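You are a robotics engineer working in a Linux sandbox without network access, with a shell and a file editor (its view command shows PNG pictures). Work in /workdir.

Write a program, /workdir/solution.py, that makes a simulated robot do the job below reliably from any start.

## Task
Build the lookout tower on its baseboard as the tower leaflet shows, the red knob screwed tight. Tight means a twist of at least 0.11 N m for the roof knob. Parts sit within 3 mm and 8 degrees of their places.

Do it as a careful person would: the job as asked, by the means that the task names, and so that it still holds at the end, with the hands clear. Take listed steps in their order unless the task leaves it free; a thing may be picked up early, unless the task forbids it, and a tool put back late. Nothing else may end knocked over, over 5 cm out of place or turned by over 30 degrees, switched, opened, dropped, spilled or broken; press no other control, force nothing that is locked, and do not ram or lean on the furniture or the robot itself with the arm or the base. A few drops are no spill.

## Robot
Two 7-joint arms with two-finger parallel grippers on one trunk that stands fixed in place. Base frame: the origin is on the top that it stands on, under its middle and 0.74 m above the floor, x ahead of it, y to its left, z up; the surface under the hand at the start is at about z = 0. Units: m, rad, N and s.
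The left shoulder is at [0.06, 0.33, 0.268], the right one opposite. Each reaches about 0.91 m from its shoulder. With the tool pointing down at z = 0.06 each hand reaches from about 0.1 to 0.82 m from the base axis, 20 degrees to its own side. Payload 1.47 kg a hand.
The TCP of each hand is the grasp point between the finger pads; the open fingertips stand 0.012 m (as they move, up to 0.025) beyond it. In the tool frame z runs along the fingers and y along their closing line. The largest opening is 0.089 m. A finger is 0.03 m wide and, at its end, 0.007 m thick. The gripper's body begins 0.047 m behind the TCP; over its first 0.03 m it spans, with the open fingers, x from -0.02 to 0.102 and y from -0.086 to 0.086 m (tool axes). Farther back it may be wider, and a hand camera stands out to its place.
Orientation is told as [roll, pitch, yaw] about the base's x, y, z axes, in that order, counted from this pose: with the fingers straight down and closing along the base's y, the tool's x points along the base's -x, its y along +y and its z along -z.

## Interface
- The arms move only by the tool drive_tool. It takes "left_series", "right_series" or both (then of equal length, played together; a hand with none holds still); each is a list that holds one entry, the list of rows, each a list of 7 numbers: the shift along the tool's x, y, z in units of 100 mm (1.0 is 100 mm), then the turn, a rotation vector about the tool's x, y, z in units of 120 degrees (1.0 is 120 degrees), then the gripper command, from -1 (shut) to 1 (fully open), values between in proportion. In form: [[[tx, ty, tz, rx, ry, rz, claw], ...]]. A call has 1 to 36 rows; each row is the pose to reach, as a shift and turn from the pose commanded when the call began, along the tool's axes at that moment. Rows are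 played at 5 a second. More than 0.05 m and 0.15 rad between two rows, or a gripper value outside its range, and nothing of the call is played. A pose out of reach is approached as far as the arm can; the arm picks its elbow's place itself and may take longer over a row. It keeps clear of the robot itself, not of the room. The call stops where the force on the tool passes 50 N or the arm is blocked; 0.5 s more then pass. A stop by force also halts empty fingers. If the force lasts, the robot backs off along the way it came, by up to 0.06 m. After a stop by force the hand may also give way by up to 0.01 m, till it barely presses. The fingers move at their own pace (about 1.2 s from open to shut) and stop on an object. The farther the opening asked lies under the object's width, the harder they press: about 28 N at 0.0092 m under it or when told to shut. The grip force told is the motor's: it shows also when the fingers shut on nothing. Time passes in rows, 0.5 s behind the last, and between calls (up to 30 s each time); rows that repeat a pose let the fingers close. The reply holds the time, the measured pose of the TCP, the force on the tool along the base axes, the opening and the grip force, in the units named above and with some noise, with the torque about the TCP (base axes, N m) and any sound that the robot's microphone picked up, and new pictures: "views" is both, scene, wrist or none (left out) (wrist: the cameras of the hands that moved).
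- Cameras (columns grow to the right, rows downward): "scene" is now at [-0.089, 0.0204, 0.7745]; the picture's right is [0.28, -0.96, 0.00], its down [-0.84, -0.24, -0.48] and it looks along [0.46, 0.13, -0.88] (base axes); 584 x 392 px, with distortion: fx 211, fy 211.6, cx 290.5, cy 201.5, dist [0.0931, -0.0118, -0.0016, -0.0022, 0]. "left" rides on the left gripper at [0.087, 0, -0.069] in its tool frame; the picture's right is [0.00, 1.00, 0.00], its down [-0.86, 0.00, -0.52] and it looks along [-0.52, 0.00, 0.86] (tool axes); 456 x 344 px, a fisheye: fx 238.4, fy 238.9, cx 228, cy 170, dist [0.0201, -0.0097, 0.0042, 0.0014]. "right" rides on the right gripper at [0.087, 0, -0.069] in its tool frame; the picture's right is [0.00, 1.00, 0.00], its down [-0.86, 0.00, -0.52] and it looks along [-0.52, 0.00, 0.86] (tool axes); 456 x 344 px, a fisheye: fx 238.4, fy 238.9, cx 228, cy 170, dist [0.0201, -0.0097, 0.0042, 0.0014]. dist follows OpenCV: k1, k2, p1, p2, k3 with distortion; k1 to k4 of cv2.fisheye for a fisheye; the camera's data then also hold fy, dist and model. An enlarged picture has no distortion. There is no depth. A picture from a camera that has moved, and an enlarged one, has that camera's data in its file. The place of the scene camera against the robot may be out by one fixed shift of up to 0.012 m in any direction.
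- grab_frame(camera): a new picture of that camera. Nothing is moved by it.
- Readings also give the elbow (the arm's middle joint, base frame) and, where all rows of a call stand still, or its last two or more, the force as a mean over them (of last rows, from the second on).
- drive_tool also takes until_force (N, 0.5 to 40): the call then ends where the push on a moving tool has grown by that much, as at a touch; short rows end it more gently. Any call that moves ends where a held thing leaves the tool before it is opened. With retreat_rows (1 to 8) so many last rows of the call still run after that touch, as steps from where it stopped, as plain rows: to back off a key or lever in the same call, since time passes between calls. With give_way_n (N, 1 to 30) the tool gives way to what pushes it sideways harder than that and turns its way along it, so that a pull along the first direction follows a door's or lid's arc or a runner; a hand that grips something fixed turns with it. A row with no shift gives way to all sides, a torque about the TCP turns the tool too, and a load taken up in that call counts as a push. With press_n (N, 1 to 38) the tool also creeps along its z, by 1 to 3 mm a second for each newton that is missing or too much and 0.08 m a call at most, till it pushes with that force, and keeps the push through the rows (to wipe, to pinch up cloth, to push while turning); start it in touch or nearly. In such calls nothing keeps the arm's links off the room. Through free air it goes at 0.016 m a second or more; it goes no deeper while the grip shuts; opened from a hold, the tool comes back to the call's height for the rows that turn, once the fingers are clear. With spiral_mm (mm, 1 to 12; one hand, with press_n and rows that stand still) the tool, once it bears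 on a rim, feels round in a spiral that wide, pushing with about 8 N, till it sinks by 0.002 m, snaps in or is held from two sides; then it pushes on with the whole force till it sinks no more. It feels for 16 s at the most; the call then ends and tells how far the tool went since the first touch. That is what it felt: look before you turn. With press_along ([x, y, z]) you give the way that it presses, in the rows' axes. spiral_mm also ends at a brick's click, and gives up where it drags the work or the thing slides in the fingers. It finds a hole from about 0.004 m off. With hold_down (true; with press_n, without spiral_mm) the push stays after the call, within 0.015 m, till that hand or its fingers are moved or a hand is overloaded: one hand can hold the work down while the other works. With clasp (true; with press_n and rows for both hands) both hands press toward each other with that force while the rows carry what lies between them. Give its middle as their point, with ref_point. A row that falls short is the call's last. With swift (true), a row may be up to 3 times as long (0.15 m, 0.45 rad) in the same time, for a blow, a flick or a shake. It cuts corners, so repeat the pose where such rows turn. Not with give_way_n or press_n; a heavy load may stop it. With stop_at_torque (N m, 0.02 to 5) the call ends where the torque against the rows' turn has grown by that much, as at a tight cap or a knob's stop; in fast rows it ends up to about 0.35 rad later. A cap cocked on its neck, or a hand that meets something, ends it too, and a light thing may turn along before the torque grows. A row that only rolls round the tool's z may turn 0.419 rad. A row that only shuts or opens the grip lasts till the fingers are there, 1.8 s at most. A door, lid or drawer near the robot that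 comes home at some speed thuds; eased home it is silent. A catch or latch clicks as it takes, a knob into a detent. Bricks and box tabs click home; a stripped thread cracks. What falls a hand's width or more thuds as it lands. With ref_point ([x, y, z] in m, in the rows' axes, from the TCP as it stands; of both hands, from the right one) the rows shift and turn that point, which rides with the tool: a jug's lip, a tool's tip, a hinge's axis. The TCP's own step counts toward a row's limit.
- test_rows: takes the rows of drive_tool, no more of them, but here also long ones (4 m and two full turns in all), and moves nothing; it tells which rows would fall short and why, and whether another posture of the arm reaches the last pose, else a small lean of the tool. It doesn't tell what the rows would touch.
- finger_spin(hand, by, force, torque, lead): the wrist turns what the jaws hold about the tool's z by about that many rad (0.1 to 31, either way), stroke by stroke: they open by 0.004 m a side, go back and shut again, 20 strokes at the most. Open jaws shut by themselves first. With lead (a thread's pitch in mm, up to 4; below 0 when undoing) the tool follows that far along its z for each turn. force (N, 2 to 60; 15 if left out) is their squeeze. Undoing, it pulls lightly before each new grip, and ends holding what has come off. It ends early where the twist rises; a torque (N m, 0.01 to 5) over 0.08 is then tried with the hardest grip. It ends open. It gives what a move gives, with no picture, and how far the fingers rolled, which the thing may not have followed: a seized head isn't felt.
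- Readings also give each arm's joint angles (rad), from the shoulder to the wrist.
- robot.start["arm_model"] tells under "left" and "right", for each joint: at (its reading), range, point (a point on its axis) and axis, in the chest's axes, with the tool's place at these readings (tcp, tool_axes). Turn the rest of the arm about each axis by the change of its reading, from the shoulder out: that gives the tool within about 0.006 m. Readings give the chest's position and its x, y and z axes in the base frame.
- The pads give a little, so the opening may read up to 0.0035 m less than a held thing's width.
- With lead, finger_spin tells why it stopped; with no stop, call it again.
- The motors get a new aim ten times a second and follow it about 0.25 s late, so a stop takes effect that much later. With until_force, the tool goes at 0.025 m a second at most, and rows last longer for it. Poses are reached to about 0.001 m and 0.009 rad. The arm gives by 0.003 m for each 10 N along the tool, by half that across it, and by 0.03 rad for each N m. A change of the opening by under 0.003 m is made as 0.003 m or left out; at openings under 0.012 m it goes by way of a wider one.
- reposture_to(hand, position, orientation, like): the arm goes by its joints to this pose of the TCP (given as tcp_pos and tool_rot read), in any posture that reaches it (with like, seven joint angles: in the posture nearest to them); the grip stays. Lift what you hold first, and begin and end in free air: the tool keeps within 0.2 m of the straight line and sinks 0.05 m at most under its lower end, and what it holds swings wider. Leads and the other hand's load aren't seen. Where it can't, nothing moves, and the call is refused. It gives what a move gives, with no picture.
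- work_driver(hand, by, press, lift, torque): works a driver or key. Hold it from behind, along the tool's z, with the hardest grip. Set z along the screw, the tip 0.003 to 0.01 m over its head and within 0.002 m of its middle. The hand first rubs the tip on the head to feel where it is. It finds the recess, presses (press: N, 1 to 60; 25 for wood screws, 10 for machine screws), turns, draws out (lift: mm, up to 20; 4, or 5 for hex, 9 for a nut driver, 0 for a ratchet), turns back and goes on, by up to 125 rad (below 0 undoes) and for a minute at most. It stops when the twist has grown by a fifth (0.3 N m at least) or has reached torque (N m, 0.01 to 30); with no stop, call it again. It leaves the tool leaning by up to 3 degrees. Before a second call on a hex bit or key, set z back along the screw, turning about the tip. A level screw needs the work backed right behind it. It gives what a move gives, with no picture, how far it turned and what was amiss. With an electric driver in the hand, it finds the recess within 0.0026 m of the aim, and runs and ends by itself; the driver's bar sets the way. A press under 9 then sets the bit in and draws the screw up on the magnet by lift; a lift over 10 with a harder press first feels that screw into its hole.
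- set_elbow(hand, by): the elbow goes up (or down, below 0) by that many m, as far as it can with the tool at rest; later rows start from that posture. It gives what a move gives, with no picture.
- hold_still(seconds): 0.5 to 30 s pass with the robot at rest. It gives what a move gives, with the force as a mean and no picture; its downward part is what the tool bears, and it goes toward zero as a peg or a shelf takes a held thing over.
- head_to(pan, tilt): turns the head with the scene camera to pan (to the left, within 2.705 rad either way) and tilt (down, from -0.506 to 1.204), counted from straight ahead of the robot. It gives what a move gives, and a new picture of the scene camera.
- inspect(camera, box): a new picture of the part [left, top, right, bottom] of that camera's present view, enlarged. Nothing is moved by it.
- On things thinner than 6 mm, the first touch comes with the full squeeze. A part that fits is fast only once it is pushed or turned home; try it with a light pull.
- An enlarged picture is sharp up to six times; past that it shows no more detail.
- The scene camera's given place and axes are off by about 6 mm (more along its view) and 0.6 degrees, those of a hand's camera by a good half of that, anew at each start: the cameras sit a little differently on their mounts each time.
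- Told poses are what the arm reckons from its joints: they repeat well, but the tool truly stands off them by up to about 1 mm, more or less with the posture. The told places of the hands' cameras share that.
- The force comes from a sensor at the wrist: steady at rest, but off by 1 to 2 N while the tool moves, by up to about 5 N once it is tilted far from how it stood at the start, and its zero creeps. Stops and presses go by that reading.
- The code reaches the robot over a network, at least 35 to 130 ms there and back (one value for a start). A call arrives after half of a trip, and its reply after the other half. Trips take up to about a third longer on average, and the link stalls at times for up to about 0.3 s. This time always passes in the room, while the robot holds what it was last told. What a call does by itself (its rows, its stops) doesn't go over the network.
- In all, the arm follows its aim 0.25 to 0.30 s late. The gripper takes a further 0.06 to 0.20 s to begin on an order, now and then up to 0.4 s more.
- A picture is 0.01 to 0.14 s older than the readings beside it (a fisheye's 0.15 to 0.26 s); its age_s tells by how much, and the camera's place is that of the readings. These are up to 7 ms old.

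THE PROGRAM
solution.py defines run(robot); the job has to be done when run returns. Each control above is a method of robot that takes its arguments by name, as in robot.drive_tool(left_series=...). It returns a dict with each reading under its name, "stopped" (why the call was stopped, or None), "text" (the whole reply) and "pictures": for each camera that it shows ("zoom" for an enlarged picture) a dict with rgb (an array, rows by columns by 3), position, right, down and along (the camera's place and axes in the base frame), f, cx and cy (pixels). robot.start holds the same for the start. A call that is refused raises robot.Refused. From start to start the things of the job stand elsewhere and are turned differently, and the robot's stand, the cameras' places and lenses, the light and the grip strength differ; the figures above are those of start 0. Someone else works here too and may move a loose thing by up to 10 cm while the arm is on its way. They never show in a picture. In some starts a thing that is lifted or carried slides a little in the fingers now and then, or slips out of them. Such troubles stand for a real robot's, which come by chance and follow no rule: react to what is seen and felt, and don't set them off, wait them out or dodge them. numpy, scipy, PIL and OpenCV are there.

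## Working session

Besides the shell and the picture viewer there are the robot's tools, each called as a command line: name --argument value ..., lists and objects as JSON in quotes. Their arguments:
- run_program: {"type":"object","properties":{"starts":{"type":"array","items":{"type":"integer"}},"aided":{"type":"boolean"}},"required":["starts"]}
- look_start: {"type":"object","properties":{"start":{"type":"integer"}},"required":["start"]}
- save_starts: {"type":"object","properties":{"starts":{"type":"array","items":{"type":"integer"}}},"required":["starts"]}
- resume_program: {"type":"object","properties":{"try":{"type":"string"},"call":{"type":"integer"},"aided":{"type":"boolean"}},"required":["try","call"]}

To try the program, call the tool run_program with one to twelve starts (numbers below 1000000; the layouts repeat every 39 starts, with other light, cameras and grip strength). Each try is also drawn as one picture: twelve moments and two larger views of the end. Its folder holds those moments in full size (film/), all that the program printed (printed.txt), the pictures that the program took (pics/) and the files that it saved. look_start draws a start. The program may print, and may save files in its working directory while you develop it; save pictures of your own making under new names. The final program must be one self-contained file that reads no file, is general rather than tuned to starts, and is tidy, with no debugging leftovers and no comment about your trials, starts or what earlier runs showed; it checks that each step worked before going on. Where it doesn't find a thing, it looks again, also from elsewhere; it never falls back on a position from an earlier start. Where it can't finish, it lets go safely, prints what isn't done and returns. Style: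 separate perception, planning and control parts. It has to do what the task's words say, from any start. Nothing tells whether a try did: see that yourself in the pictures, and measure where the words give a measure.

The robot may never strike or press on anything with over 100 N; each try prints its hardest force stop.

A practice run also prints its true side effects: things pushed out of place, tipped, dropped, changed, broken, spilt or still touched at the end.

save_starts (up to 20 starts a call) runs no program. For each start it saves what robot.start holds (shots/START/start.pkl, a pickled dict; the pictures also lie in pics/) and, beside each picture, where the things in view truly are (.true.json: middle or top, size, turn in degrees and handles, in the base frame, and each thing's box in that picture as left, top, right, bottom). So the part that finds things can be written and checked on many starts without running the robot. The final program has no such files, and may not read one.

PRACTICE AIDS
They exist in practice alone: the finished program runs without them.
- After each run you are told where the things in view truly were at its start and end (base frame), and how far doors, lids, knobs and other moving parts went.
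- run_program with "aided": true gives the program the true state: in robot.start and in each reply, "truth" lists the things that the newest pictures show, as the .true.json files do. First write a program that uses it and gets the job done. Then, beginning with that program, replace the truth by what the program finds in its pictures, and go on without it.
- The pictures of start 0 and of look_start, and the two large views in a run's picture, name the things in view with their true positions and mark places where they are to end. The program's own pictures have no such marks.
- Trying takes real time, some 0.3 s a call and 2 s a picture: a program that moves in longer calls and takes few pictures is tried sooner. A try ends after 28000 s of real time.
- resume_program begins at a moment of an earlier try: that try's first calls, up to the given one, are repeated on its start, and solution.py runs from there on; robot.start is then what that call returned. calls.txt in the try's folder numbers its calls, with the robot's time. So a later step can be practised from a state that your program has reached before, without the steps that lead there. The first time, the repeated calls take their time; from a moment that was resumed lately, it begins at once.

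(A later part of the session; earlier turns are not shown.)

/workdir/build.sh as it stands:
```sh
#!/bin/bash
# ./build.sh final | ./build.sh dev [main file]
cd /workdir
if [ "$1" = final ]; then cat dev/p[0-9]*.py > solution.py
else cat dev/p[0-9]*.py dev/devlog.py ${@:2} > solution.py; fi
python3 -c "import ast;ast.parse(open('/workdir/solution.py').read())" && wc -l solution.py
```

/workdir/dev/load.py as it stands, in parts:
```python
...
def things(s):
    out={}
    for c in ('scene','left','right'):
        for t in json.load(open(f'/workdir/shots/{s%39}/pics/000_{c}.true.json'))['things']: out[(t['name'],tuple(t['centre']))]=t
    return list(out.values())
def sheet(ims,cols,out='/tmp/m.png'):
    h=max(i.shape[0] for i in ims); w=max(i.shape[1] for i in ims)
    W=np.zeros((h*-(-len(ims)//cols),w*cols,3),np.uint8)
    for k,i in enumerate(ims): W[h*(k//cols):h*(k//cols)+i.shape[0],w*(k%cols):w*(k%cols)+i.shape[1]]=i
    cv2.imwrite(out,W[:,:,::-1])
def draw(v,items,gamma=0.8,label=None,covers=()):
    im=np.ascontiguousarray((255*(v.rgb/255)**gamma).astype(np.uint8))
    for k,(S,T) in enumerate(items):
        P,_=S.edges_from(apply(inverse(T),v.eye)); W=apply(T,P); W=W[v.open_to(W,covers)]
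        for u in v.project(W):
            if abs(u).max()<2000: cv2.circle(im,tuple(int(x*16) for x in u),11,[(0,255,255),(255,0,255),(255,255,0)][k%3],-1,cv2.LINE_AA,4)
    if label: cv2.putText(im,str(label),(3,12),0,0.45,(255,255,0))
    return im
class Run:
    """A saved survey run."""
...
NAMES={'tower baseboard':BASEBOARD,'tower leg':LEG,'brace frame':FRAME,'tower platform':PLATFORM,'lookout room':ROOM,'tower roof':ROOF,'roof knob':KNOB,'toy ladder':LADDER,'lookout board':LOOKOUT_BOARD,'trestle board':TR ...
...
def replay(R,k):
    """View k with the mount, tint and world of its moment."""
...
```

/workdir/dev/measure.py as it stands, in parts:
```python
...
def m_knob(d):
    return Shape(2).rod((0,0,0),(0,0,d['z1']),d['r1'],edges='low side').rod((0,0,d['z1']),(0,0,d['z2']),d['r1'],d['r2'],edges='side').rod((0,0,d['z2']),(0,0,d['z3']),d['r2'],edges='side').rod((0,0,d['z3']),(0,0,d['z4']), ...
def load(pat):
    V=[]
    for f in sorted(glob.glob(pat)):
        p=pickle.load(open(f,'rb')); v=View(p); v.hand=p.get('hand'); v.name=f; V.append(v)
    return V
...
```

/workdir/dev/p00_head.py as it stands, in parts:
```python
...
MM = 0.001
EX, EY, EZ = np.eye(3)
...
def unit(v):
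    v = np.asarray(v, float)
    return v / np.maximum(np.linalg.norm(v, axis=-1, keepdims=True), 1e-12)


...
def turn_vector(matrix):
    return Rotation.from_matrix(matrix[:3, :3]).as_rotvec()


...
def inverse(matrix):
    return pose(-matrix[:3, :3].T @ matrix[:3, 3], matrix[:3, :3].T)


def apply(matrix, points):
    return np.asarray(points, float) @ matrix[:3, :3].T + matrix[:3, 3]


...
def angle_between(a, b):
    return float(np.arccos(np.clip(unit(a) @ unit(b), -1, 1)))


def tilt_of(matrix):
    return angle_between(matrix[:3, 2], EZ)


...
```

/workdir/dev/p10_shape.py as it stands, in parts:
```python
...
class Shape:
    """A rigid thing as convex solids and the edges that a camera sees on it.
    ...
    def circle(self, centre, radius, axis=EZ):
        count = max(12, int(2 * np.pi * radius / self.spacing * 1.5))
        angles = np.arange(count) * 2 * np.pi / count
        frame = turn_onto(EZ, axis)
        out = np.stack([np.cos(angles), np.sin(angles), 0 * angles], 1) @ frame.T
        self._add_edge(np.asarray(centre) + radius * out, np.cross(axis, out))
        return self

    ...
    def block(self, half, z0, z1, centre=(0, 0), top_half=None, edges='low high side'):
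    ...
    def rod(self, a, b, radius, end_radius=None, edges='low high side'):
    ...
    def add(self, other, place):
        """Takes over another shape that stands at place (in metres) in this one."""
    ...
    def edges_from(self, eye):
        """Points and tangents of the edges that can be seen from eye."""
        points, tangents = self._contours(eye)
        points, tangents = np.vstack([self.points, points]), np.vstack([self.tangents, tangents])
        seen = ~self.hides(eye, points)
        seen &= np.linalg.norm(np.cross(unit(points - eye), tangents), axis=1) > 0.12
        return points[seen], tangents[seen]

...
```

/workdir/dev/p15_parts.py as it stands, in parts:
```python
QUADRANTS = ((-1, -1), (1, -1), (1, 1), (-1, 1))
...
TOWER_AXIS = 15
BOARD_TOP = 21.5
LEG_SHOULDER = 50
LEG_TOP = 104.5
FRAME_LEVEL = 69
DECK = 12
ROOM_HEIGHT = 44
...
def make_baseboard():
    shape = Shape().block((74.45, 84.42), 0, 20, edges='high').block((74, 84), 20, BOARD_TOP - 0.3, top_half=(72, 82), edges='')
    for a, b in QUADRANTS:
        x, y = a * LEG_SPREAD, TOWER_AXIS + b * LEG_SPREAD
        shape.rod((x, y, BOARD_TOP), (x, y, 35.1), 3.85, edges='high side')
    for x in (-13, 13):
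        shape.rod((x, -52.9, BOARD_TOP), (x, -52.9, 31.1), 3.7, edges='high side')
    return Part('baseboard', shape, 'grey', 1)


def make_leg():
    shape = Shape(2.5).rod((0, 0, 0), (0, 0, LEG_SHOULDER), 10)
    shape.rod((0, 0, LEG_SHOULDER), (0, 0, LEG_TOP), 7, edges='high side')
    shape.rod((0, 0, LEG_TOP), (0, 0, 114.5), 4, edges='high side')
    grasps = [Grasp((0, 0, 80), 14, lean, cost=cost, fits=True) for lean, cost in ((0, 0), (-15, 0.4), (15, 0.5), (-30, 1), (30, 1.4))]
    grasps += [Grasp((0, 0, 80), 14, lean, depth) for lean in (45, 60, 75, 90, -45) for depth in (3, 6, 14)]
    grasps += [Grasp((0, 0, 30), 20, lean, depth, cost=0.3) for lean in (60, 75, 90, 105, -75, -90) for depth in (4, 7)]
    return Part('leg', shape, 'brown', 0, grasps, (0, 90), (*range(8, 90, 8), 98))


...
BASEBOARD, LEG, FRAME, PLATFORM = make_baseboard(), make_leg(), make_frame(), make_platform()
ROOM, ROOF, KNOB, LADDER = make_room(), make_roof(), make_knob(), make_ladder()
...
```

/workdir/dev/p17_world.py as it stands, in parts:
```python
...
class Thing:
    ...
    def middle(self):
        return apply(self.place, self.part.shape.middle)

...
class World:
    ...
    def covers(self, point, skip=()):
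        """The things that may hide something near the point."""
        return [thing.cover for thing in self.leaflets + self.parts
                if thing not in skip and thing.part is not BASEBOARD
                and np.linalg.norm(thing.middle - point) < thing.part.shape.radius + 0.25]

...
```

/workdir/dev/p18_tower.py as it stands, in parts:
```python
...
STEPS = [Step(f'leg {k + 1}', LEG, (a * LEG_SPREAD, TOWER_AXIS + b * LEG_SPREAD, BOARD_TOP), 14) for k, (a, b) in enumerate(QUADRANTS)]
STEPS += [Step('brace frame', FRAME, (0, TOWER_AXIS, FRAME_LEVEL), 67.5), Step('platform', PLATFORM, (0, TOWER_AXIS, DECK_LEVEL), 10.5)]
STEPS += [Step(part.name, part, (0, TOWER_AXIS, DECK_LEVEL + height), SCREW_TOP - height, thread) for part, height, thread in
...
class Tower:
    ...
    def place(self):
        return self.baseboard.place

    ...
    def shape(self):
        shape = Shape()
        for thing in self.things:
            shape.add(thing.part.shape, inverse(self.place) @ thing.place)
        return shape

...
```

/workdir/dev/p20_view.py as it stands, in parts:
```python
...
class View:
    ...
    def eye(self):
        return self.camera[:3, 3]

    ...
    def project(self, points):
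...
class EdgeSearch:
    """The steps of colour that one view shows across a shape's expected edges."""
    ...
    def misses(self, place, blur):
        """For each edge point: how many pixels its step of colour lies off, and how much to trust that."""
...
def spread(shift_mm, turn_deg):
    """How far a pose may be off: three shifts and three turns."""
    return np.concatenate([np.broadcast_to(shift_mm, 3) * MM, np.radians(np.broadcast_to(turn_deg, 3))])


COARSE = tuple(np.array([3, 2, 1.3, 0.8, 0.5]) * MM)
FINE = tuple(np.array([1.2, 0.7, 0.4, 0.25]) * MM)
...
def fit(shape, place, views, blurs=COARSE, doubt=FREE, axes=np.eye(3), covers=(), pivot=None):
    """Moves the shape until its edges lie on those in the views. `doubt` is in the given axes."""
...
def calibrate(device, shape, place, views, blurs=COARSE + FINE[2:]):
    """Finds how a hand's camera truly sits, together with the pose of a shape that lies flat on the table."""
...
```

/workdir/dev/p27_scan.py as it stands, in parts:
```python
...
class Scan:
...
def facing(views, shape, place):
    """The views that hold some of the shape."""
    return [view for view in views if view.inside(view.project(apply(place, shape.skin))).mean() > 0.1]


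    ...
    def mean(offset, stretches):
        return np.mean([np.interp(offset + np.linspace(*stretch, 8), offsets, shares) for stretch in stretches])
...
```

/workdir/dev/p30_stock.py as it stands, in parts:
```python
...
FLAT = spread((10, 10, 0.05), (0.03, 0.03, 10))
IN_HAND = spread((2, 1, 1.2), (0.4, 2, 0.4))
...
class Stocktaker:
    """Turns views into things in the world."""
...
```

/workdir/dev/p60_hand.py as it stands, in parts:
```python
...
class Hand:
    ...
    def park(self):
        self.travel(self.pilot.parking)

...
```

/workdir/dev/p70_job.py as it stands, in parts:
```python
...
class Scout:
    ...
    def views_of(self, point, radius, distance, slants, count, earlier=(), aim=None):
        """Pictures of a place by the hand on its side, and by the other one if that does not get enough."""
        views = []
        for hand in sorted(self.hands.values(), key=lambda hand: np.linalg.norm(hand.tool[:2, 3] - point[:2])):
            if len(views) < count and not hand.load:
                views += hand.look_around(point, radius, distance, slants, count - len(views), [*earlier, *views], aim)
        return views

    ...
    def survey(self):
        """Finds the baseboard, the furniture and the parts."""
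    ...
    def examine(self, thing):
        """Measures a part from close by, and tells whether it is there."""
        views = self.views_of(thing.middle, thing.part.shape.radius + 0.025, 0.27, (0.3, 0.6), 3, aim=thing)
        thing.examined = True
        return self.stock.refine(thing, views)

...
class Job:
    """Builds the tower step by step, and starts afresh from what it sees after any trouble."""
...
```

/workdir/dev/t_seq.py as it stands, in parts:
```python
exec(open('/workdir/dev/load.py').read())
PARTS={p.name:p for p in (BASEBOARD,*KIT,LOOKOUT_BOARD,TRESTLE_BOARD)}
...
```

View /tmp/m.png

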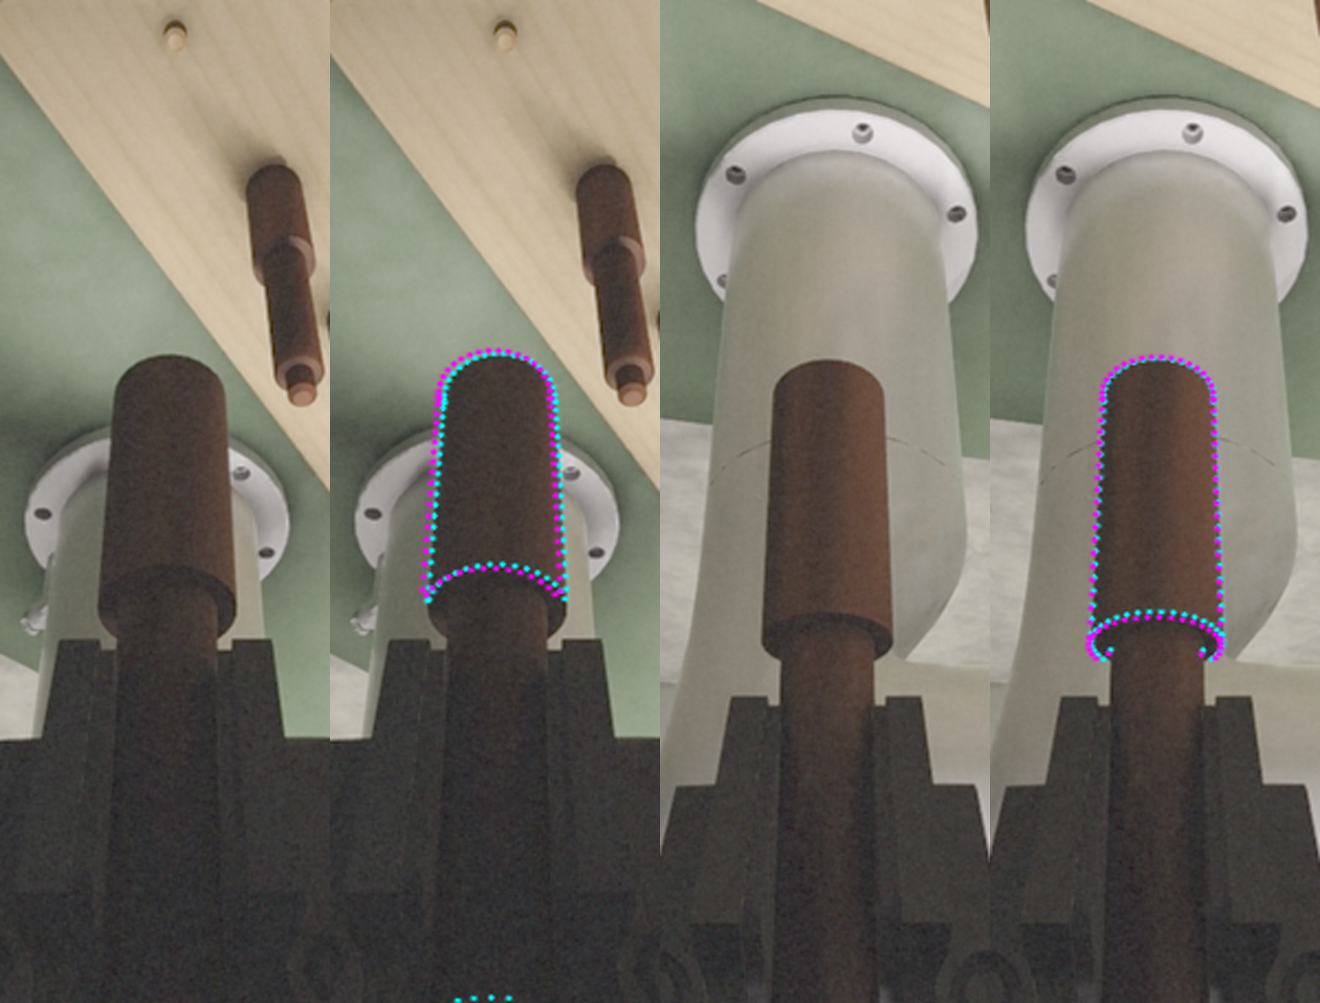

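```bash
cd /workdir/dev; cat > ex5.py <<'E'

def run(robot):
    pickle.dump(robot.start, open('start.pkl', 'wb'))
    job = Job(robot); job.scout.survey()
    w = job.world
    legs = [t for t in w.parts if t.part is LEG]
    leg = min(legs, key=lambda t: t.middle[1])
    job.scout.examine(leg)
    hand = job.hands['left']
    for z in (0.0, 0.05, 0.105):
        p = apply(leg.place, [0, 0, z])
        job.scout.views_of(p, 0.02, 0.2, (0.9, 1.1, 1.3), 2, aim=leg)
    p = apply(w.tower.place, [0.036, -0.021, 0.03])
    job.scout.views_of(p, 0.02, 0.18, (0.9, 1.1, 1.3), 3)
    p = apply(w.tower.place, [0.013, -0.053, 0.03])
    job.scout.views_of(p, 0.02, 0.18, (0.9, 1.1, 1.3), 2)
    for h in job.hands.values(): h.park()
E
cd ..; ./build.sh dev dev/ex5.py
```

```text
2426 solution.py
```

run_program --starts '[8]'

```text
start 8: the program ran to its end; ended at 143 s after 80 calls; force stops 0; side effects: none; picture: runs/014_start8/film.png
truly, at the start (base frame, m): tower baseboard middle [0.279, 0.056, 0.018], turned -61.0 degrees; tower leg middle [0.227, 0.479, 0.067], turned -102.0 degrees; tower leg middle [0.213, 0.419, 0.067], turned -102.0 degrees; tower leg middle [0.2, 0.358, 0.067], turned -102.0 degrees; tower leg middle [0.187, 0.297, 0.067], turned -102.0 degrees; brace frame middle [0.354, 0.407, 0.022], turned -102.0 degrees; tower platform middle [0.211, -0.15, 0.061], turned 74.0 degrees; lookout room middle [0.394, -0.281, 0.031], turned -47.0 degrees; tower roof middle [0.433, -0.177, 0.027], turned 179.0 degrees; toy ladder middle [0.427, 0.382, 0.077], turned 93.0 degrees; roof knob middle [0.288, -0.398, 0.021], turned 31.0 degrees; tower leaflet middle [0.604, -0.175, 0.133], turned -90.0 degrees; lookout board middle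 [0.335, -0.279, 0.005], turned -96.0 degrees; steamer leaflet middle [0.604, 0.285, 0.133], turned -90.0 degrees; trestle board middle [0.295, 0.369, 0.009], turned -102.0 degrees
truly, at the end (base frame, m): tower baseboard middle [0.279, 0.056, 0.018], turned -61.0 degrees; tower leg middle [0.227, 0.479, 0.067], turned -102.0 degrees; tower leg middle [0.213, 0.419, 0.067], turned -102.0 degrees; tower leg middle [0.2, 0.358, 0.067], turned -102.0 degrees; tower leg middle [0.187, 0.297, 0.067], turned -102.0 degrees; brace frame middle [0.354, 0.407, 0.022], turned -102.0 degrees; tower platform middle [0.211, -0.15, 0.061], turned 74.0 degrees; lookout room middle [0.394, -0.281, 0.031], turned -47.0 degrees; tower roof middle [0.433, -0.177, 0.027], turned 179.0 degrees; toy ladder middle [0.427, 0.382, 0.077], turned 93.0 degrees; roof knob middle [0.288, -0.398, 0.021], turned 31.0 degrees; long notched log middle [0.372, -0.649, 0.145], turned -91.0 degrees; short rough log middle [0.172, -0.65, 0.137], turned -92.0 degrees; long rough log middle [0.218, -0.67, 0.137], turned -91.0 degrees; shortest rough log middle [0.125, -0.64, 0.137], turned -90.0 degrees; long notched log middle [0.407, -0.65, 0.145], turned -91.0 degrees
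```

```bash
cd /workdir/dev; cat > /tmp/a.py <<'E'
exec(open('/workdir/dev/load.py').read())
R=Run('/workdir/runs/014_start8')
print(len(R.recs))
ims=[]
for k in range(21,len(R.recs)):
    r,v=replay(R,k)
    ims.append(cv2.resize(draw(v,[],gamma=0.55,label=f"{k} f{r['pic']['f']:.0f} d{np.linalg.norm(v.eye-r['point']):.2f}"),None,fx=.75,fy=.75,interpolation=cv2.INTER_AREA))
sheet(ims,4)
E
python3 /tmp/a.py
```

```text
25
```

View /tmp/m.png

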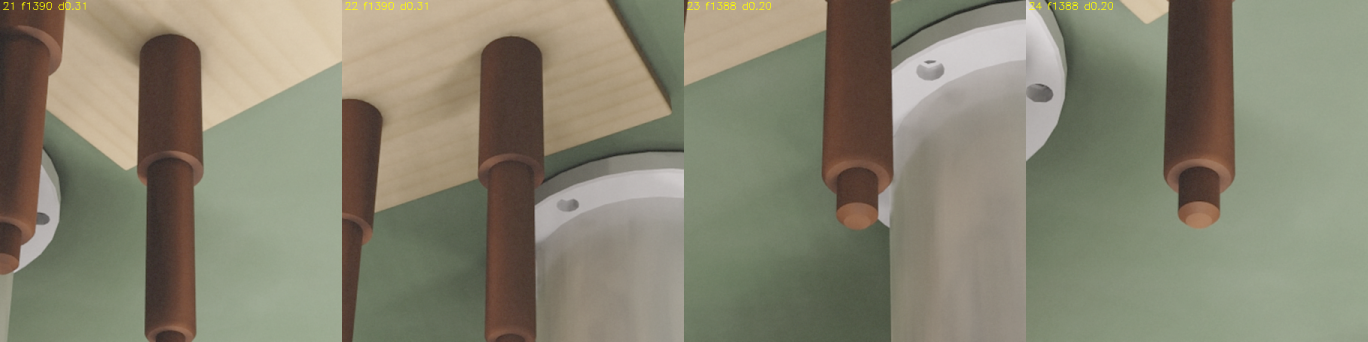

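```bash
cd /workdir/dev; cat > m_leg.py <<'E'
exec(open('/workdir/dev/load.py').read())
R=Run('/workdir/runs/014_start8')
vs=[replay(R,k)[1] for k in range(18,25)]
leg=min([t for t in R.world.parts if t.part is LEG],key=lambda t:t.middle[1])
base=Shape(1.5).rod((0,0,0),(0,0,47),10,edges='low side').rod((0,0,47),(0,0,100),7,edges='side')
P=fit(base,leg.place,vs,COARSE+FINE,FLAT)
print(leg.place[:3,3],P[:3,3])
def score(S,blur=0.12*MM):
    out=[]
    for v in vs:
        s=EdgeSearch(v,S,P,1.0*MM,[(occ,P,-0.3*MM)])
        if len(s.points): 
            m,t=s.misses(P,blur); out.append(t*s.scale/1000)
    return np.concatenate(out).mean() if out else 0
occ=Shape().rod((0,0,0),(0,0,46),9.7).rod((0,0,46),(0,0,101),6.8).rod((0,0,101),(0,0,112),3.7)
for name,rs,zs in (('foot',np.arange(9.4,10.5,.1),np.arange(-1.5,2,.25)),('shoulder',np.arange(9.4,10.5,.1),np.arange(45,52,.25)),('top outer',np.arange(6.4,7.5,.1),np.arange(100,106,.25)),('top inner',np.arange(4.4,6.4,.1),np.arange(102,107,.25)),('tenon',np.arange(3.4,4.5,.1),np.arange(110,116,.25)),('tip',np.arange(1.5,3.2,.1),np.arange(112,118,.25))):
    sc=np.array([[score(Shape(1.0).circle((0,0,z),r)) for z in zs] for r in rs])
    i,j=np.unravel_index(sc.argmax(),sc.shape); print(name,round(rs[i],2),zs[j],sc.max().round(2))
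for name,rs,z0,z1 in (('thick',np.arange(9.4,10.6,.05),3,44),('thin',np.arange(6.4,7.6,.05),55,98),('tenon',np.arange(3.4,4.5,.05),107,112)):
    occ=Shape().rod((0,0,0),(0,0,46),9.).rod((0,0,46),(0,0,101),6.)
    sc=[score(Shape(1.0).rod((0,0,z0),(0,0,z1),r,edges='side')) for r in rs]; print(name,rs[np.argmax(sc)])
sheet([cv2.resize(draw(v,[(LEG.shape,P)],gamma=.55),None,fx=1.4,fy=1.4) for v in (vs[3],vs[4],vs[5],vs[6])],2)
E
python3 m_leg.py
```

```text
[0.18634301 0.29746777 0.00900852] [0.18635798 0.29723994 0.0090423 ]Traceback (most recent call last):
  File "/workdir/dev/m_leg.py", line 17, in <module>
    sc=np.array([[score(Shape(1.0).circle((0,0,z),r)) for z in zs] for r in rs])
                  ~~~~~^^^^^^^^^^^^^^^^^^^^^^^^^^^^^^
  File "/workdir/dev/m_leg.py", line 11, in score
    s=EdgeSearch(v,S,P,1.0*MM,[(occ,P,-0.3*MM)])
  File "/workdir/dev/p20_view.py", line 174, in __init__
    self.scale = view.scale_at(apply(place, shape.middle))
                                            ^^^^^^^^^^^^
  File "/workdir/dev/p10_shape.py", line 131, in middle
    return self.bounds.mean(0)
           ^^^^^^^^^^^
    val = self.func(instance)
  File "/workdir/dev/p10_shape.py", line 127, in bounds
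    return np.array([self.corners.min(0), self.corners.max(0)])
                     ^^^^^^^^^^^^
    val = self.func(instance)
  File "/workdir/dev/p10_shape.py", line 123, in corners
    return np.vstack(self.pieces)
           ~~~~~~~~~^^^^^^^^^^^^^
    return _nx.concatenate(arrs, 0, dtype=dtype, casting=casting)
           ~~~~~~~~~~~~~~~^^^^^^^^^^^^^^^^^^^^^^^^^^^^^^^^^^^^^^^
ValueError: need at least one array to concatenate
```

View /tmp/m.png

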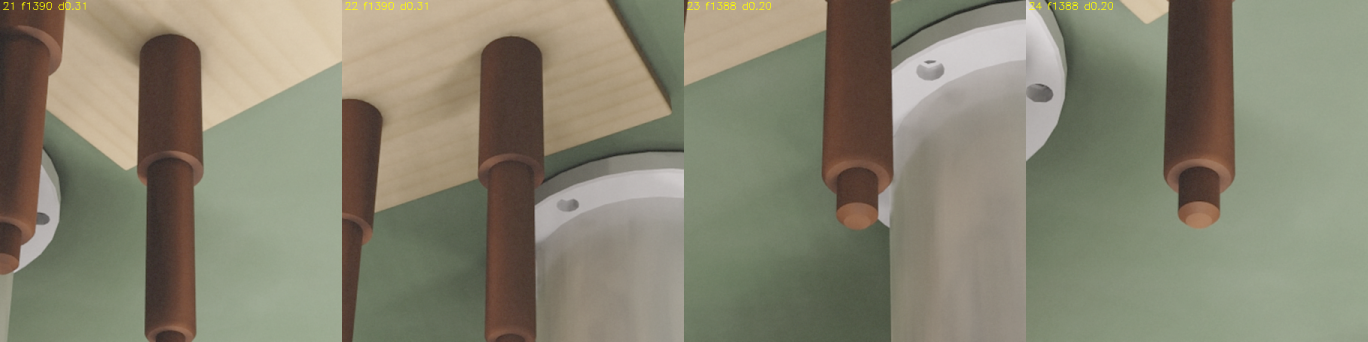

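```bash
cd /workdir/dev; sed -i 's/Shape(1.0).circle((0,0,z),r)/Shape(1.0).circle((0,0,z),r).rod((0,0,z-.2),(0,0,z-.1),.1,edges="")/' m_leg.py; python3 m_leg.py
```

```text
[0.18634301 0.29746777 0.00900852] [0.18635798 0.29723994 0.0090423 ]
foot 10.0 1.0 1.76
shoulder 10.0 49.0 2.0
top outer 7.0 105.0 1.72
top inner 6.3 106.25 2.42
tenon 4.0 114.75 3.3
tip 2.5 116.25 2.64
thick 10.000000000000009
thin 6.999999999999998
tenon 3.999999999999998
```

```bash
cd /workdir/dev; cat > /tmp/a.py <<'E'
exec(open('/workdir/dev/load.py').read())
import collections
d=collections.defaultdict(collections.Counter)
for s in range(39):
    for t in things(s):
        if t['name'] in NAMES and t.get('tilt',0)<1: d[t['name']][(tuple(t['size']),t['centre'][2])]+=1
for n,c in d.items(): print(n,c.most_common(4))
print(things(8)[0])
E
python3 /tmp/a.py
```

```text
tower baseboard [(((0.15, 0.17, 0.035), 0.018), 39)]
tower leg [(((0.02, 0.02, 0.115), 0.067), 156)]
brace frame [(((0.098, 0.098, 0.01), 0.022), 39)]
tower platform [(((0.11, 0.11, 0.104), 0.061), 35)]
lookout room [(((0.056, 0.056, 0.044), 0.031), 34)]
tower roof [(((0.084, 0.084, 0.036), 0.027), 34)]
lookout board [(((0.26, 0.28, 0.009), 0.005), 36)]
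trestle board [(((0.26, 0.28, 0.017), 0.009), 33)]
toy ladder [(((0.05, 0.018, 0.135), 0.077), 30), (((0.05, 0.018, 0.135), 0.068), 1)]
{'name': 'tower baseboard', 'centre': [0.279, 0.056, 0.018], 'size': [0.15, 0.17, 0.035], 'yaw': -61.0, 'tilt': 0, 'foot_top_z': [0.0, 0.035], 'box': [301, -86, 457, 100]}
```

View /tmp/m.png

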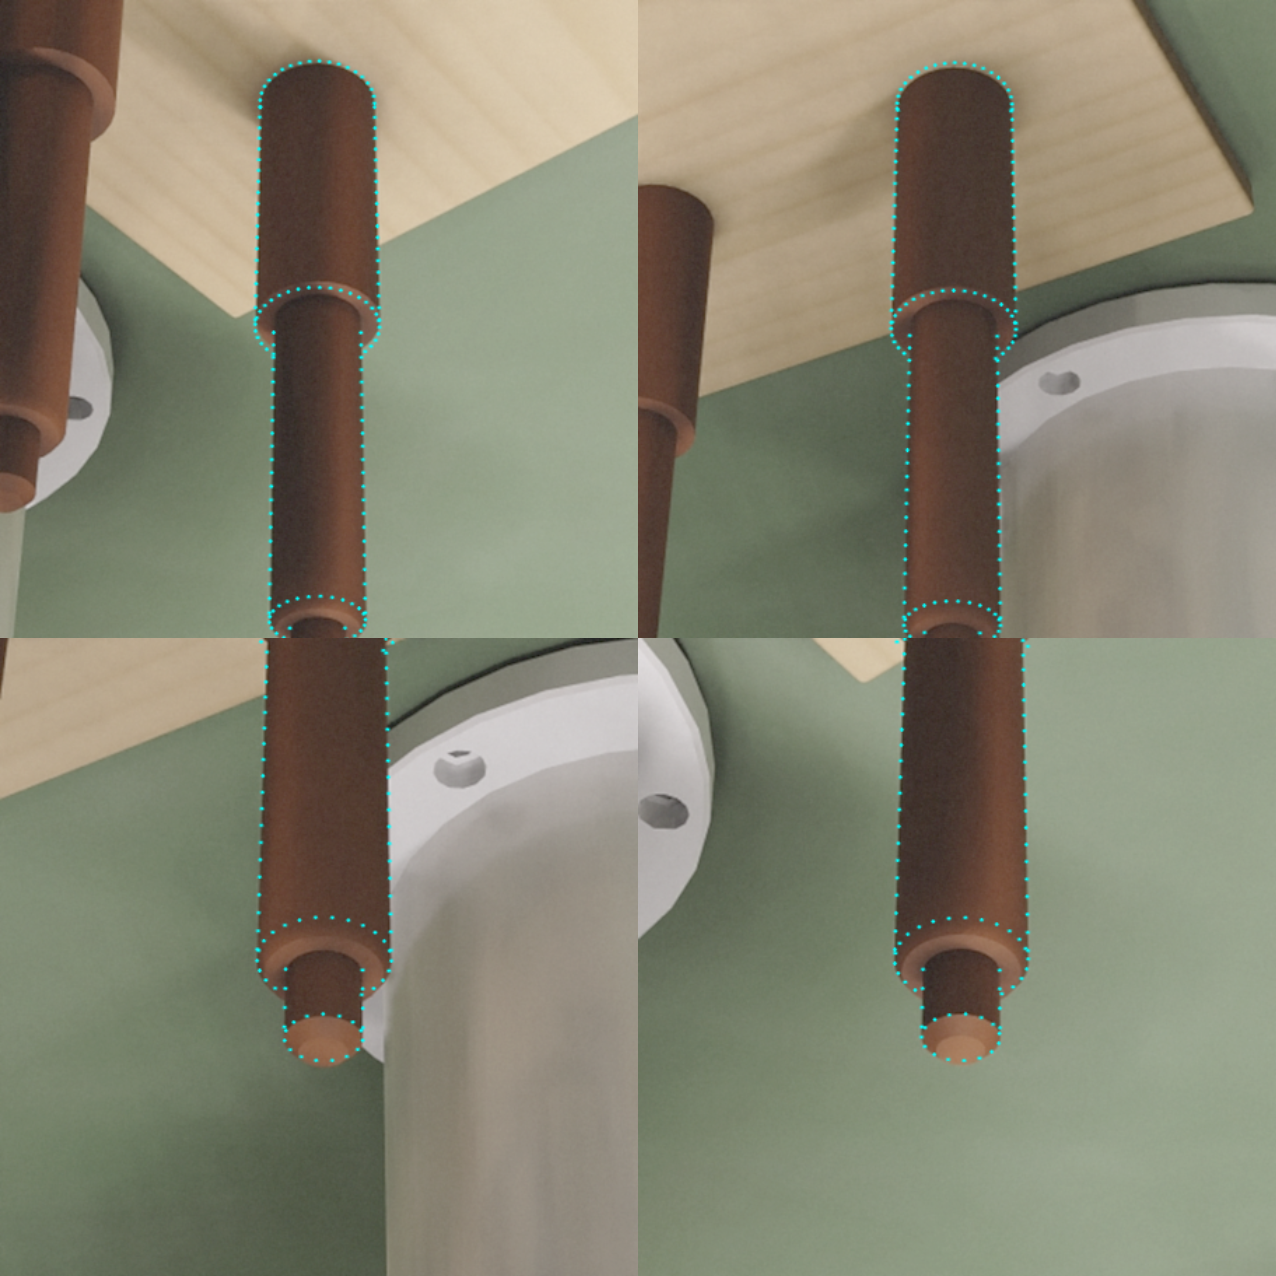

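```bash
cd /workdir/dev; cat > /tmp/a.py <<'E'
exec(open('/workdir/dev/load.py').read())
R=Run('/workdir/runs/013_start8')
ims=[]
replay(R,18); base=[t for t in R.world.parts if t.part is BASEBOARD][0]; mL=R.recs[18]['mount']
for k in (10,12,13):
    r,v=replay(R,k); v.device.mount=mL
    for p in ((75,85,20),(-75,-85,20),(36,51,30),(13,-53,26)):
        u=v.project(apply(base.place,np.array(p)*MM)).astype(int)
        u=np.clip(u,26,429)
        im=cv2.resize(draw(v,[],gamma=.7)[u[1]-26:u[1]+26,u[0]-26:u[0]+26],None,fx=6,fy=6,interpolation=cv2.INTER_CUBIC)
        P,_=BASEBOARD.shape.edges_from(apply(inverse(base.place),v.eye))
        for w in v.project(apply(base.place,P)):
            q=(w-(u-26)+0.5)*6-0.5
            if abs(q).max()<999: cv2.circle(im,tuple(int(x*16) for x in q),20,(0,255,255),-1,cv2.LINE_AA,4)
        ims.append(im)
sheet(ims,4)
E
python3 /tmp/a.py
```

```text
(no output)
```

View /tmp/m.png

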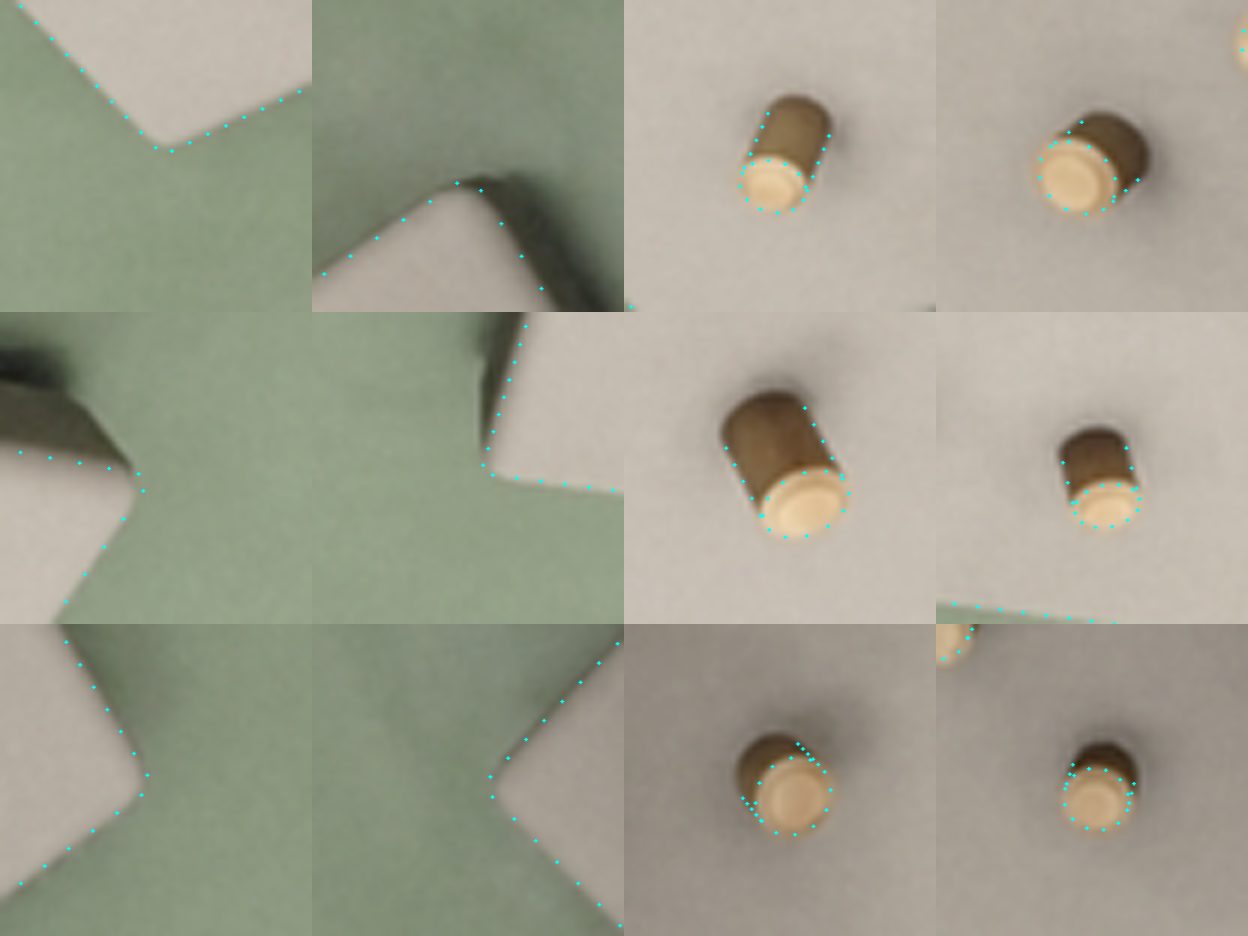

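```bash
cd /workdir/dev; python3 - <<'E'
import re
s=open('p15_parts.py').read()
s=s.replace("LEG_SHOULDER = 50\nLEG_TOP = 104.5\nFRAME_LEVEL = 69\n","LEG_SHOULDER = 48\nLEG_TOP = 105\n").replace("BOARD_TOP = 21.5","BOARD_TOP = 21")
s=s.replace("""    shape.rod((0, 0, LEG_SHOULDER), (0, 0, LEG_TOP), 7, edges='high side')
    shape.rod((0, 0, LEG_TOP), (0, 0, 114.5), 4, edges='high side')
""","""    shape.rod((0, 0, LEG_SHOULDER), (0, 0, 104), 7, edges='side').rod((0, 0, 104), (0, 0, LEG_TOP), 7, 6.3, edges='high')
    shape.rod((0, 0, LEG_TOP), (0, 0, 113.5), 4, edges='high side').rod((0, 0, 113.5), (0, 0, 115), 4, 2.5, edges='')
""")
s=s.replace("""    shape = Shape().block((74.45, 84.42), 0, 20, edges='high').block((74, 84), 20, BOARD_TOP - 0.3, top_half=(72, 82), edges='')""",
"""    shape = Shape().block((74.45, 84.42), 0, 19, edges='high').block((74, 84), 19, BOARD_TOP - 0.8, top_half=(72, 82), edges='')""")
s=s.replace("(x, y, 35.1), 3.85, edges='high side')","(x, y, 34), 3.85, edges='high side')").replace("(x, -52.9, 31.1), 3.7","(x, -52.9, 30), 3.7")
open('p15_parts.py','w').write(s)
s=open('p18_tower.py').read()
s=s.replace("(0, TOWER_AXIS, FRAME_LEVEL), 67.5)","(0, TOWER_AXIS, BOARD_TOP + LEG_SHOULDER), 67)")
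open('p18_tower.py','w').write(s)
E
cat > m_bias.py <<'E'
exec(open('/workdir/dev/load.py').read())
import collections
def note(*a): pass
acc=collections.defaultdict(list)
for path in sorted(glob.glob('/workdir/runs/013_start*'))+['/workdir/runs/010_start38']:
    R=Run(path); replay(R,18); w=R.world
    base=[t for t in w.parts if t.part is BASEBOARD][0]
    for side,ks in (('right',range(0,5)),('left',range(9,14))):
        vs=[R.views[k] for k in ks]
        assert all(v.side==side for v in vs)
        s,P=Stocktaker.calibrate(R.dev[side],base.place,vs)
        m=R.dev[side].mount
        # peg base height
        out=[]
        for r,zs,xy in ((4,np.arange(19,23,.2),[(a*36,15+b*36) for a,b in QUADRANTS]),):
            sc=[]
            for z in zs:
                S=Shape(1.5).add(Shape(),np.eye(4))
                for x,y in xy: S.rod((x,y,z),(x,y,34),r-0.1,edges='low')
                sc.append(np.concatenate([EdgeSearch(v,S,P,1*MM).misses(P,0.1*MM)[1] for v in vs]).mean())
            out.append(zs[np.argmax(sc)])
        print(path[-12:],side,round(s,3),(P[:3,3]/MM).round(2),(m[:3,3]/MM).round(2),'pegbase',np.round(out,1))
    for t in w.parts:
        if t.part in (BASEBOARD,KNOB) or tilt_of(t.place)>0.02: continue
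        vs=facing(R.views[:18],t.part.shape,t.place); cov=w.covers(t.middle,[t])
        P=fit(t.part.shape,t.place,vs,COARSE+FINE,spread(10,(0.03,0.03,10)),covers=cov)
        acc[t.part.name].append(P[2,3]/MM)
for n,z in acc.items(): print(n,np.round(z,1),np.median(z).round(2))
E
python3 m_bias.py
```

```text
s/013_start2 right 0.898 [ 2.5623e+02 -3.9520e+01  7.0000e-02] [-1.19 -1.26  6.76] pegbase [21.8]
s/013_start2 left 0.882 [256.47 -39.29   0.  ] [-0.45 -1.82  0.44] pegbase [21.6]
/013_start20 right 0.896 [ 2.5867e+02  3.9430e+01 -5.0000e-02] [-2.54  1.18  2.5 ] pegbase [21.6]
/013_start20 left 0.909 [2.589e+02 3.931e+01 1.000e-02] [-0.38  0.74  0.44] pegbase [21.8]
s/013_start5 right 0.874 [265.89 -77.36  -0.4 ] [ 0.02  0.39 -0.53] pegbase [21.6]
s/013_start5 left 0.889 [ 2.6546e+02 -7.7360e+01 -6.0000e-02] [ 0.12  1.19 -7.62] pegbase [21.8]
s/013_start8 right 0.888 [ 2.7922e+02  5.6860e+01 -6.0000e-02] [-4.24  4.65 -5.96] pegbase [21.6]
s/013_start8 left 0.901 [2.7811e+02 5.6950e+01 5.0000e-02] [ 2.27 -0.03 -3.38] pegbase [21.6]
/010_start38 right 0.894 [316.6   86.77  -0.57] [ 4.91  3.92 -4.28] pegbase [21.6]
/010_start38 left 0.895 [3.1596e+02 8.7210e+01 2.2000e-01] [-0.56  2.   -3.19] pegbase [21.6]
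brace frame [16.5 16.  15.8 16.8 16.5] 16.45
platform [8.7 8.8 8.5 8.8 8.6] 8.73
roof [8.1 9.1 8.3 8.1 8.5] 8.28
lookout room [8.3 8.3 7.7 8.1 8.3] 8.28
leg [8.3 8.1 8.5 8.6 8.1 8.1 8.2 8.3 8.4 8.2 8.5 8.4 8.8 8.8 9.  8.7 8.9 9.
 8.6 8.7] 8.49
ladder [7.8 7.7 7.7 7.8 8.2] 7.78
```

```bash
cd /workdir/dev; sed -i 's/^BOARD_TOP = 21$/BOARD_TOP = 21.5/; s/0, 19, edges=.high.).block((74, 84), 19, BOARD_TOP - 0.8/0, 19.5, edges='"'high'"').block((74, 84), 19.5, BOARD_TOP - 0.8/; s/(x, y, 34), 3.85/(x, y, 34.5), 3.85/; s/(x, -52.9, 30), 3.7/(x, -52.9, 30.5), 3.7/' p15_parts.py; sed -n '/^def make_baseboard/,/^def make_frame/p' p15_parts.py | head -16
cat > m_hand.py <<'E'
exec(open('/workdir/dev/load.py').read())
def note(*a): pass
np.set_printoptions(precision=2,suppress=True)
for path in sorted(glob.glob('/workdir/runs/013_start*')):
    R=Run(path); replay(R,18); w=R.world
    base=[t for t in w.parts if t.part is BASEBOARD][0]; mounts={}
    for side,ks in (('right',range(0,5)),('left',range(9,14))):
        s,P=Stocktaker.calibrate(R.dev[side],base.place,[R.views[k] for k in ks]); mounts[side]=R.dev[side].mount
    for k,r in enumerate(R.recs):
        if r['load'] and r['load'][0]=='leg' and not R.recs[k-1]['load']:
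            out=[]
            prior=r['load'][1]; old=R.recs[k+2]['load'][1]; cur=prior
            for j in range(3):
                rr,v=replay(R,k+j); v.device.mount=mounts[v.side]
                cur=inverse(rr['tool'])@fit(LEG.shape,rr['tool']@cur,[v],COARSE+FINE[2:],IN_HAND,rr['tool'][:3,:3],pivot=np.array([0,0,.08]))
                d=inverse(prior)@cur
                x=prior[:3,:3].T@np.array([1,0,0.]); x=unit(x*[1,1,0]); y=np.cross(EZ,x)
                out.append(np.array([d[:3,3]@x/MM,d[:3,3]@y/MM,d[2,3]/MM,np.degrees(turn_vector(d)@y)]))
            d=inverse(prior)@old
            print(path[-8:],k,r['side'][0],round(np.degrees(angle_between(r['tool'][:3,2],-EZ))),*out,'old',np.array([d[:3,3]@x/MM,d[:3,3]@y/MM,d[2,3]/MM,np.degrees(turn_vector(d)@y)]))
E
python3 m_hand.py
```

```text
def make_baseboard():
    shape = Shape().block((74.45, 84.42), 0, 19.5, edges='high').block((74, 84), 19.5, BOARD_TOP - 0.8, top_half=(72, 82), edges='')
    for a, b in QUADRANTS:
        x, y = a * LEG_SPREAD, TOWER_AXIS + b * LEG_SPREAD
        shape.rod((x, y, BOARD_TOP), (x, y, 34.5), 3.85, edges='high side')
    for x in (-13, 13):
        shape.rod((x, -52.9, BOARD_TOP), (x, -52.9, 30.5), 3.7, edges='high side')
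    return Part('baseboard', shape, 'grey', 1)


def make_leg():
    shape = Shape(2.5).rod((0, 0, 0), (0, 0, LEG_SHOULDER), 10)
    shape.rod((0, 0, LEG_SHOULDER), (0, 0, 104), 7, edges='side').rod((0, 0, 104), (0, 0, LEG_TOP), 7, 6.3, edges='high')
    shape.rod((0, 0, LEG_TOP), (0, 0, 113.5), 4, edges='high side').rod((0, 0, 113.5), (0, 0, 115), 4, 2.5, edges='')
    grasps = [Grasp((0, 0, 80), 14, lean, cost=cost, fits=True) for lean, cost in ((0, 0), (-15, 0.4), (15, 0.5), (-30, 1), (30, 1.4))]
    grasps += [Grasp((0, 0, 80), 14, lean, depth) for lean in (45, 60, 75, 90, -45) for depth in (3, 6, 14)]
3_start2 20 l 15 [-0.32 -0.06  0.5  -0.5 ] [-0.45  0.03  0.25 -0.43] [-0.76 -0.1   0.4  -0.61] old [-1.39  0.03 -0.54  1.34]
3_start2 26 l 15 [-0.74 -0.15  0.59 -0.39] [-0.36 -0.22  0.28 -0.65] [-0.26 -0.11  0.19 -0.85] old [-1.3  -0.22 -0.51  1.11]
3_start2 32 l 30 [ 0.26  0.1   0.94 -0.65] [ 0.13 -0.18  0.57 -0.75] [ 0.25  0.25  0.33 -0.88] old [-1.72 -0.15 -0.91  1.21]
3_start2 40 l 30 [-0.78  0.    1.04 -0.44] [-0.99 -0.14  1.01 -0.52] [-0.55  0.1   0.81 -0.73] old [-2.87 -0.13 -0.51  1.43]
_start20 20 l 15 [-0.07 -0.36  0.61 -0.41] [ 0.25 -0.46  0.5  -0.55] [ 0.38 -0.61  0.54 -0.64] old [-0.63 -0.46 -0.26  1.17]
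_start20 26 l 15 [-0.17 -0.42  0.68 -0.39] [ 0.52 -0.37  0.65 -0.63] [ 0.49 -0.37  0.7  -0.61] old [-0.33 -0.38 -0.1   1.07]
_start20 32 l 30 [-0.2   0.28  0.99 -0.49] [-0.03  0.34  1.05 -0.61] [ 0.11  0.74  0.92 -0.64] old [-1.83  0.35 -0.48  1.29]
_start20 40 l 30 [-0.81 -0.09  0.96 -0.36] [-0.27 -0.28  1.07 -0.63] [-0.57 -0.21  0.91 -0.43] old [-2.   -0.29 -0.33  1.4 ]
3_start5 20 l 15 [-0.32  0.09  0.71 -0.59] [-0.33 -0.33  0.54 -0.55] [-0.52  0.13  0.66 -0.66] old [-1.25 -0.34 -0.23  1.22]
3_start5 28 l 15 [-0.07 -0.    0.7  -0.56] [-0.02 -0.21  0.66 -0.62] [-0.24 -0.    0.85 -0.67] old [-0.91 -0.22 -0.1   1.09]
3_start5 36 l 30 [-0.05 -0.05  1.28 -0.55] [-0.14 -0.06  1.29 -0.53] [ 0.03  0.24  1.04 -0.52] old [-1.96 -0.06 -0.14  1.47]
3_start5 42 l 30 [ 0.14  0.    0.97 -0.49] [ 0.02 -0.17  1.3  -0.53] [-0.49  0.06  1.61 -0.4 ] old [-0.98 -0.15 -0.21  0.86]
3_start8 20 l 15 [-0.37 -0.9   0.38 -0.15] [-0.37 -0.58  0.55 -0.31] [-0.27 -0.43  0.64 -0.41] old [-1.31 -0.58 -0.3   1.41]
3_start8 28 l 15 [-0.15 -0.    0.56 -0.19] [ 0.29  0.07  0.29 -0.24] [ 0.31 -0.03  0.32 -0.34] old [-0.7   0.07 -0.68  1.4 ]
3_start8 34 l 30 [ 0.49 -0.18  0.84 -0.54] [ 0.72  0.01  0.64 -0.46] [ 0.63 -0.06  0.84 -0.35] old [-1.13  0.03 -0.86  1.57]
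3_start8 42 l 30 [ 0.29 -0.    0.72 -0.54] [ 0.22 -0.36  0.79 -0.6 ] [ 0.56  0.02  0.69 -0.77] old [-1.74 -0.34 -0.86  1.36]
```

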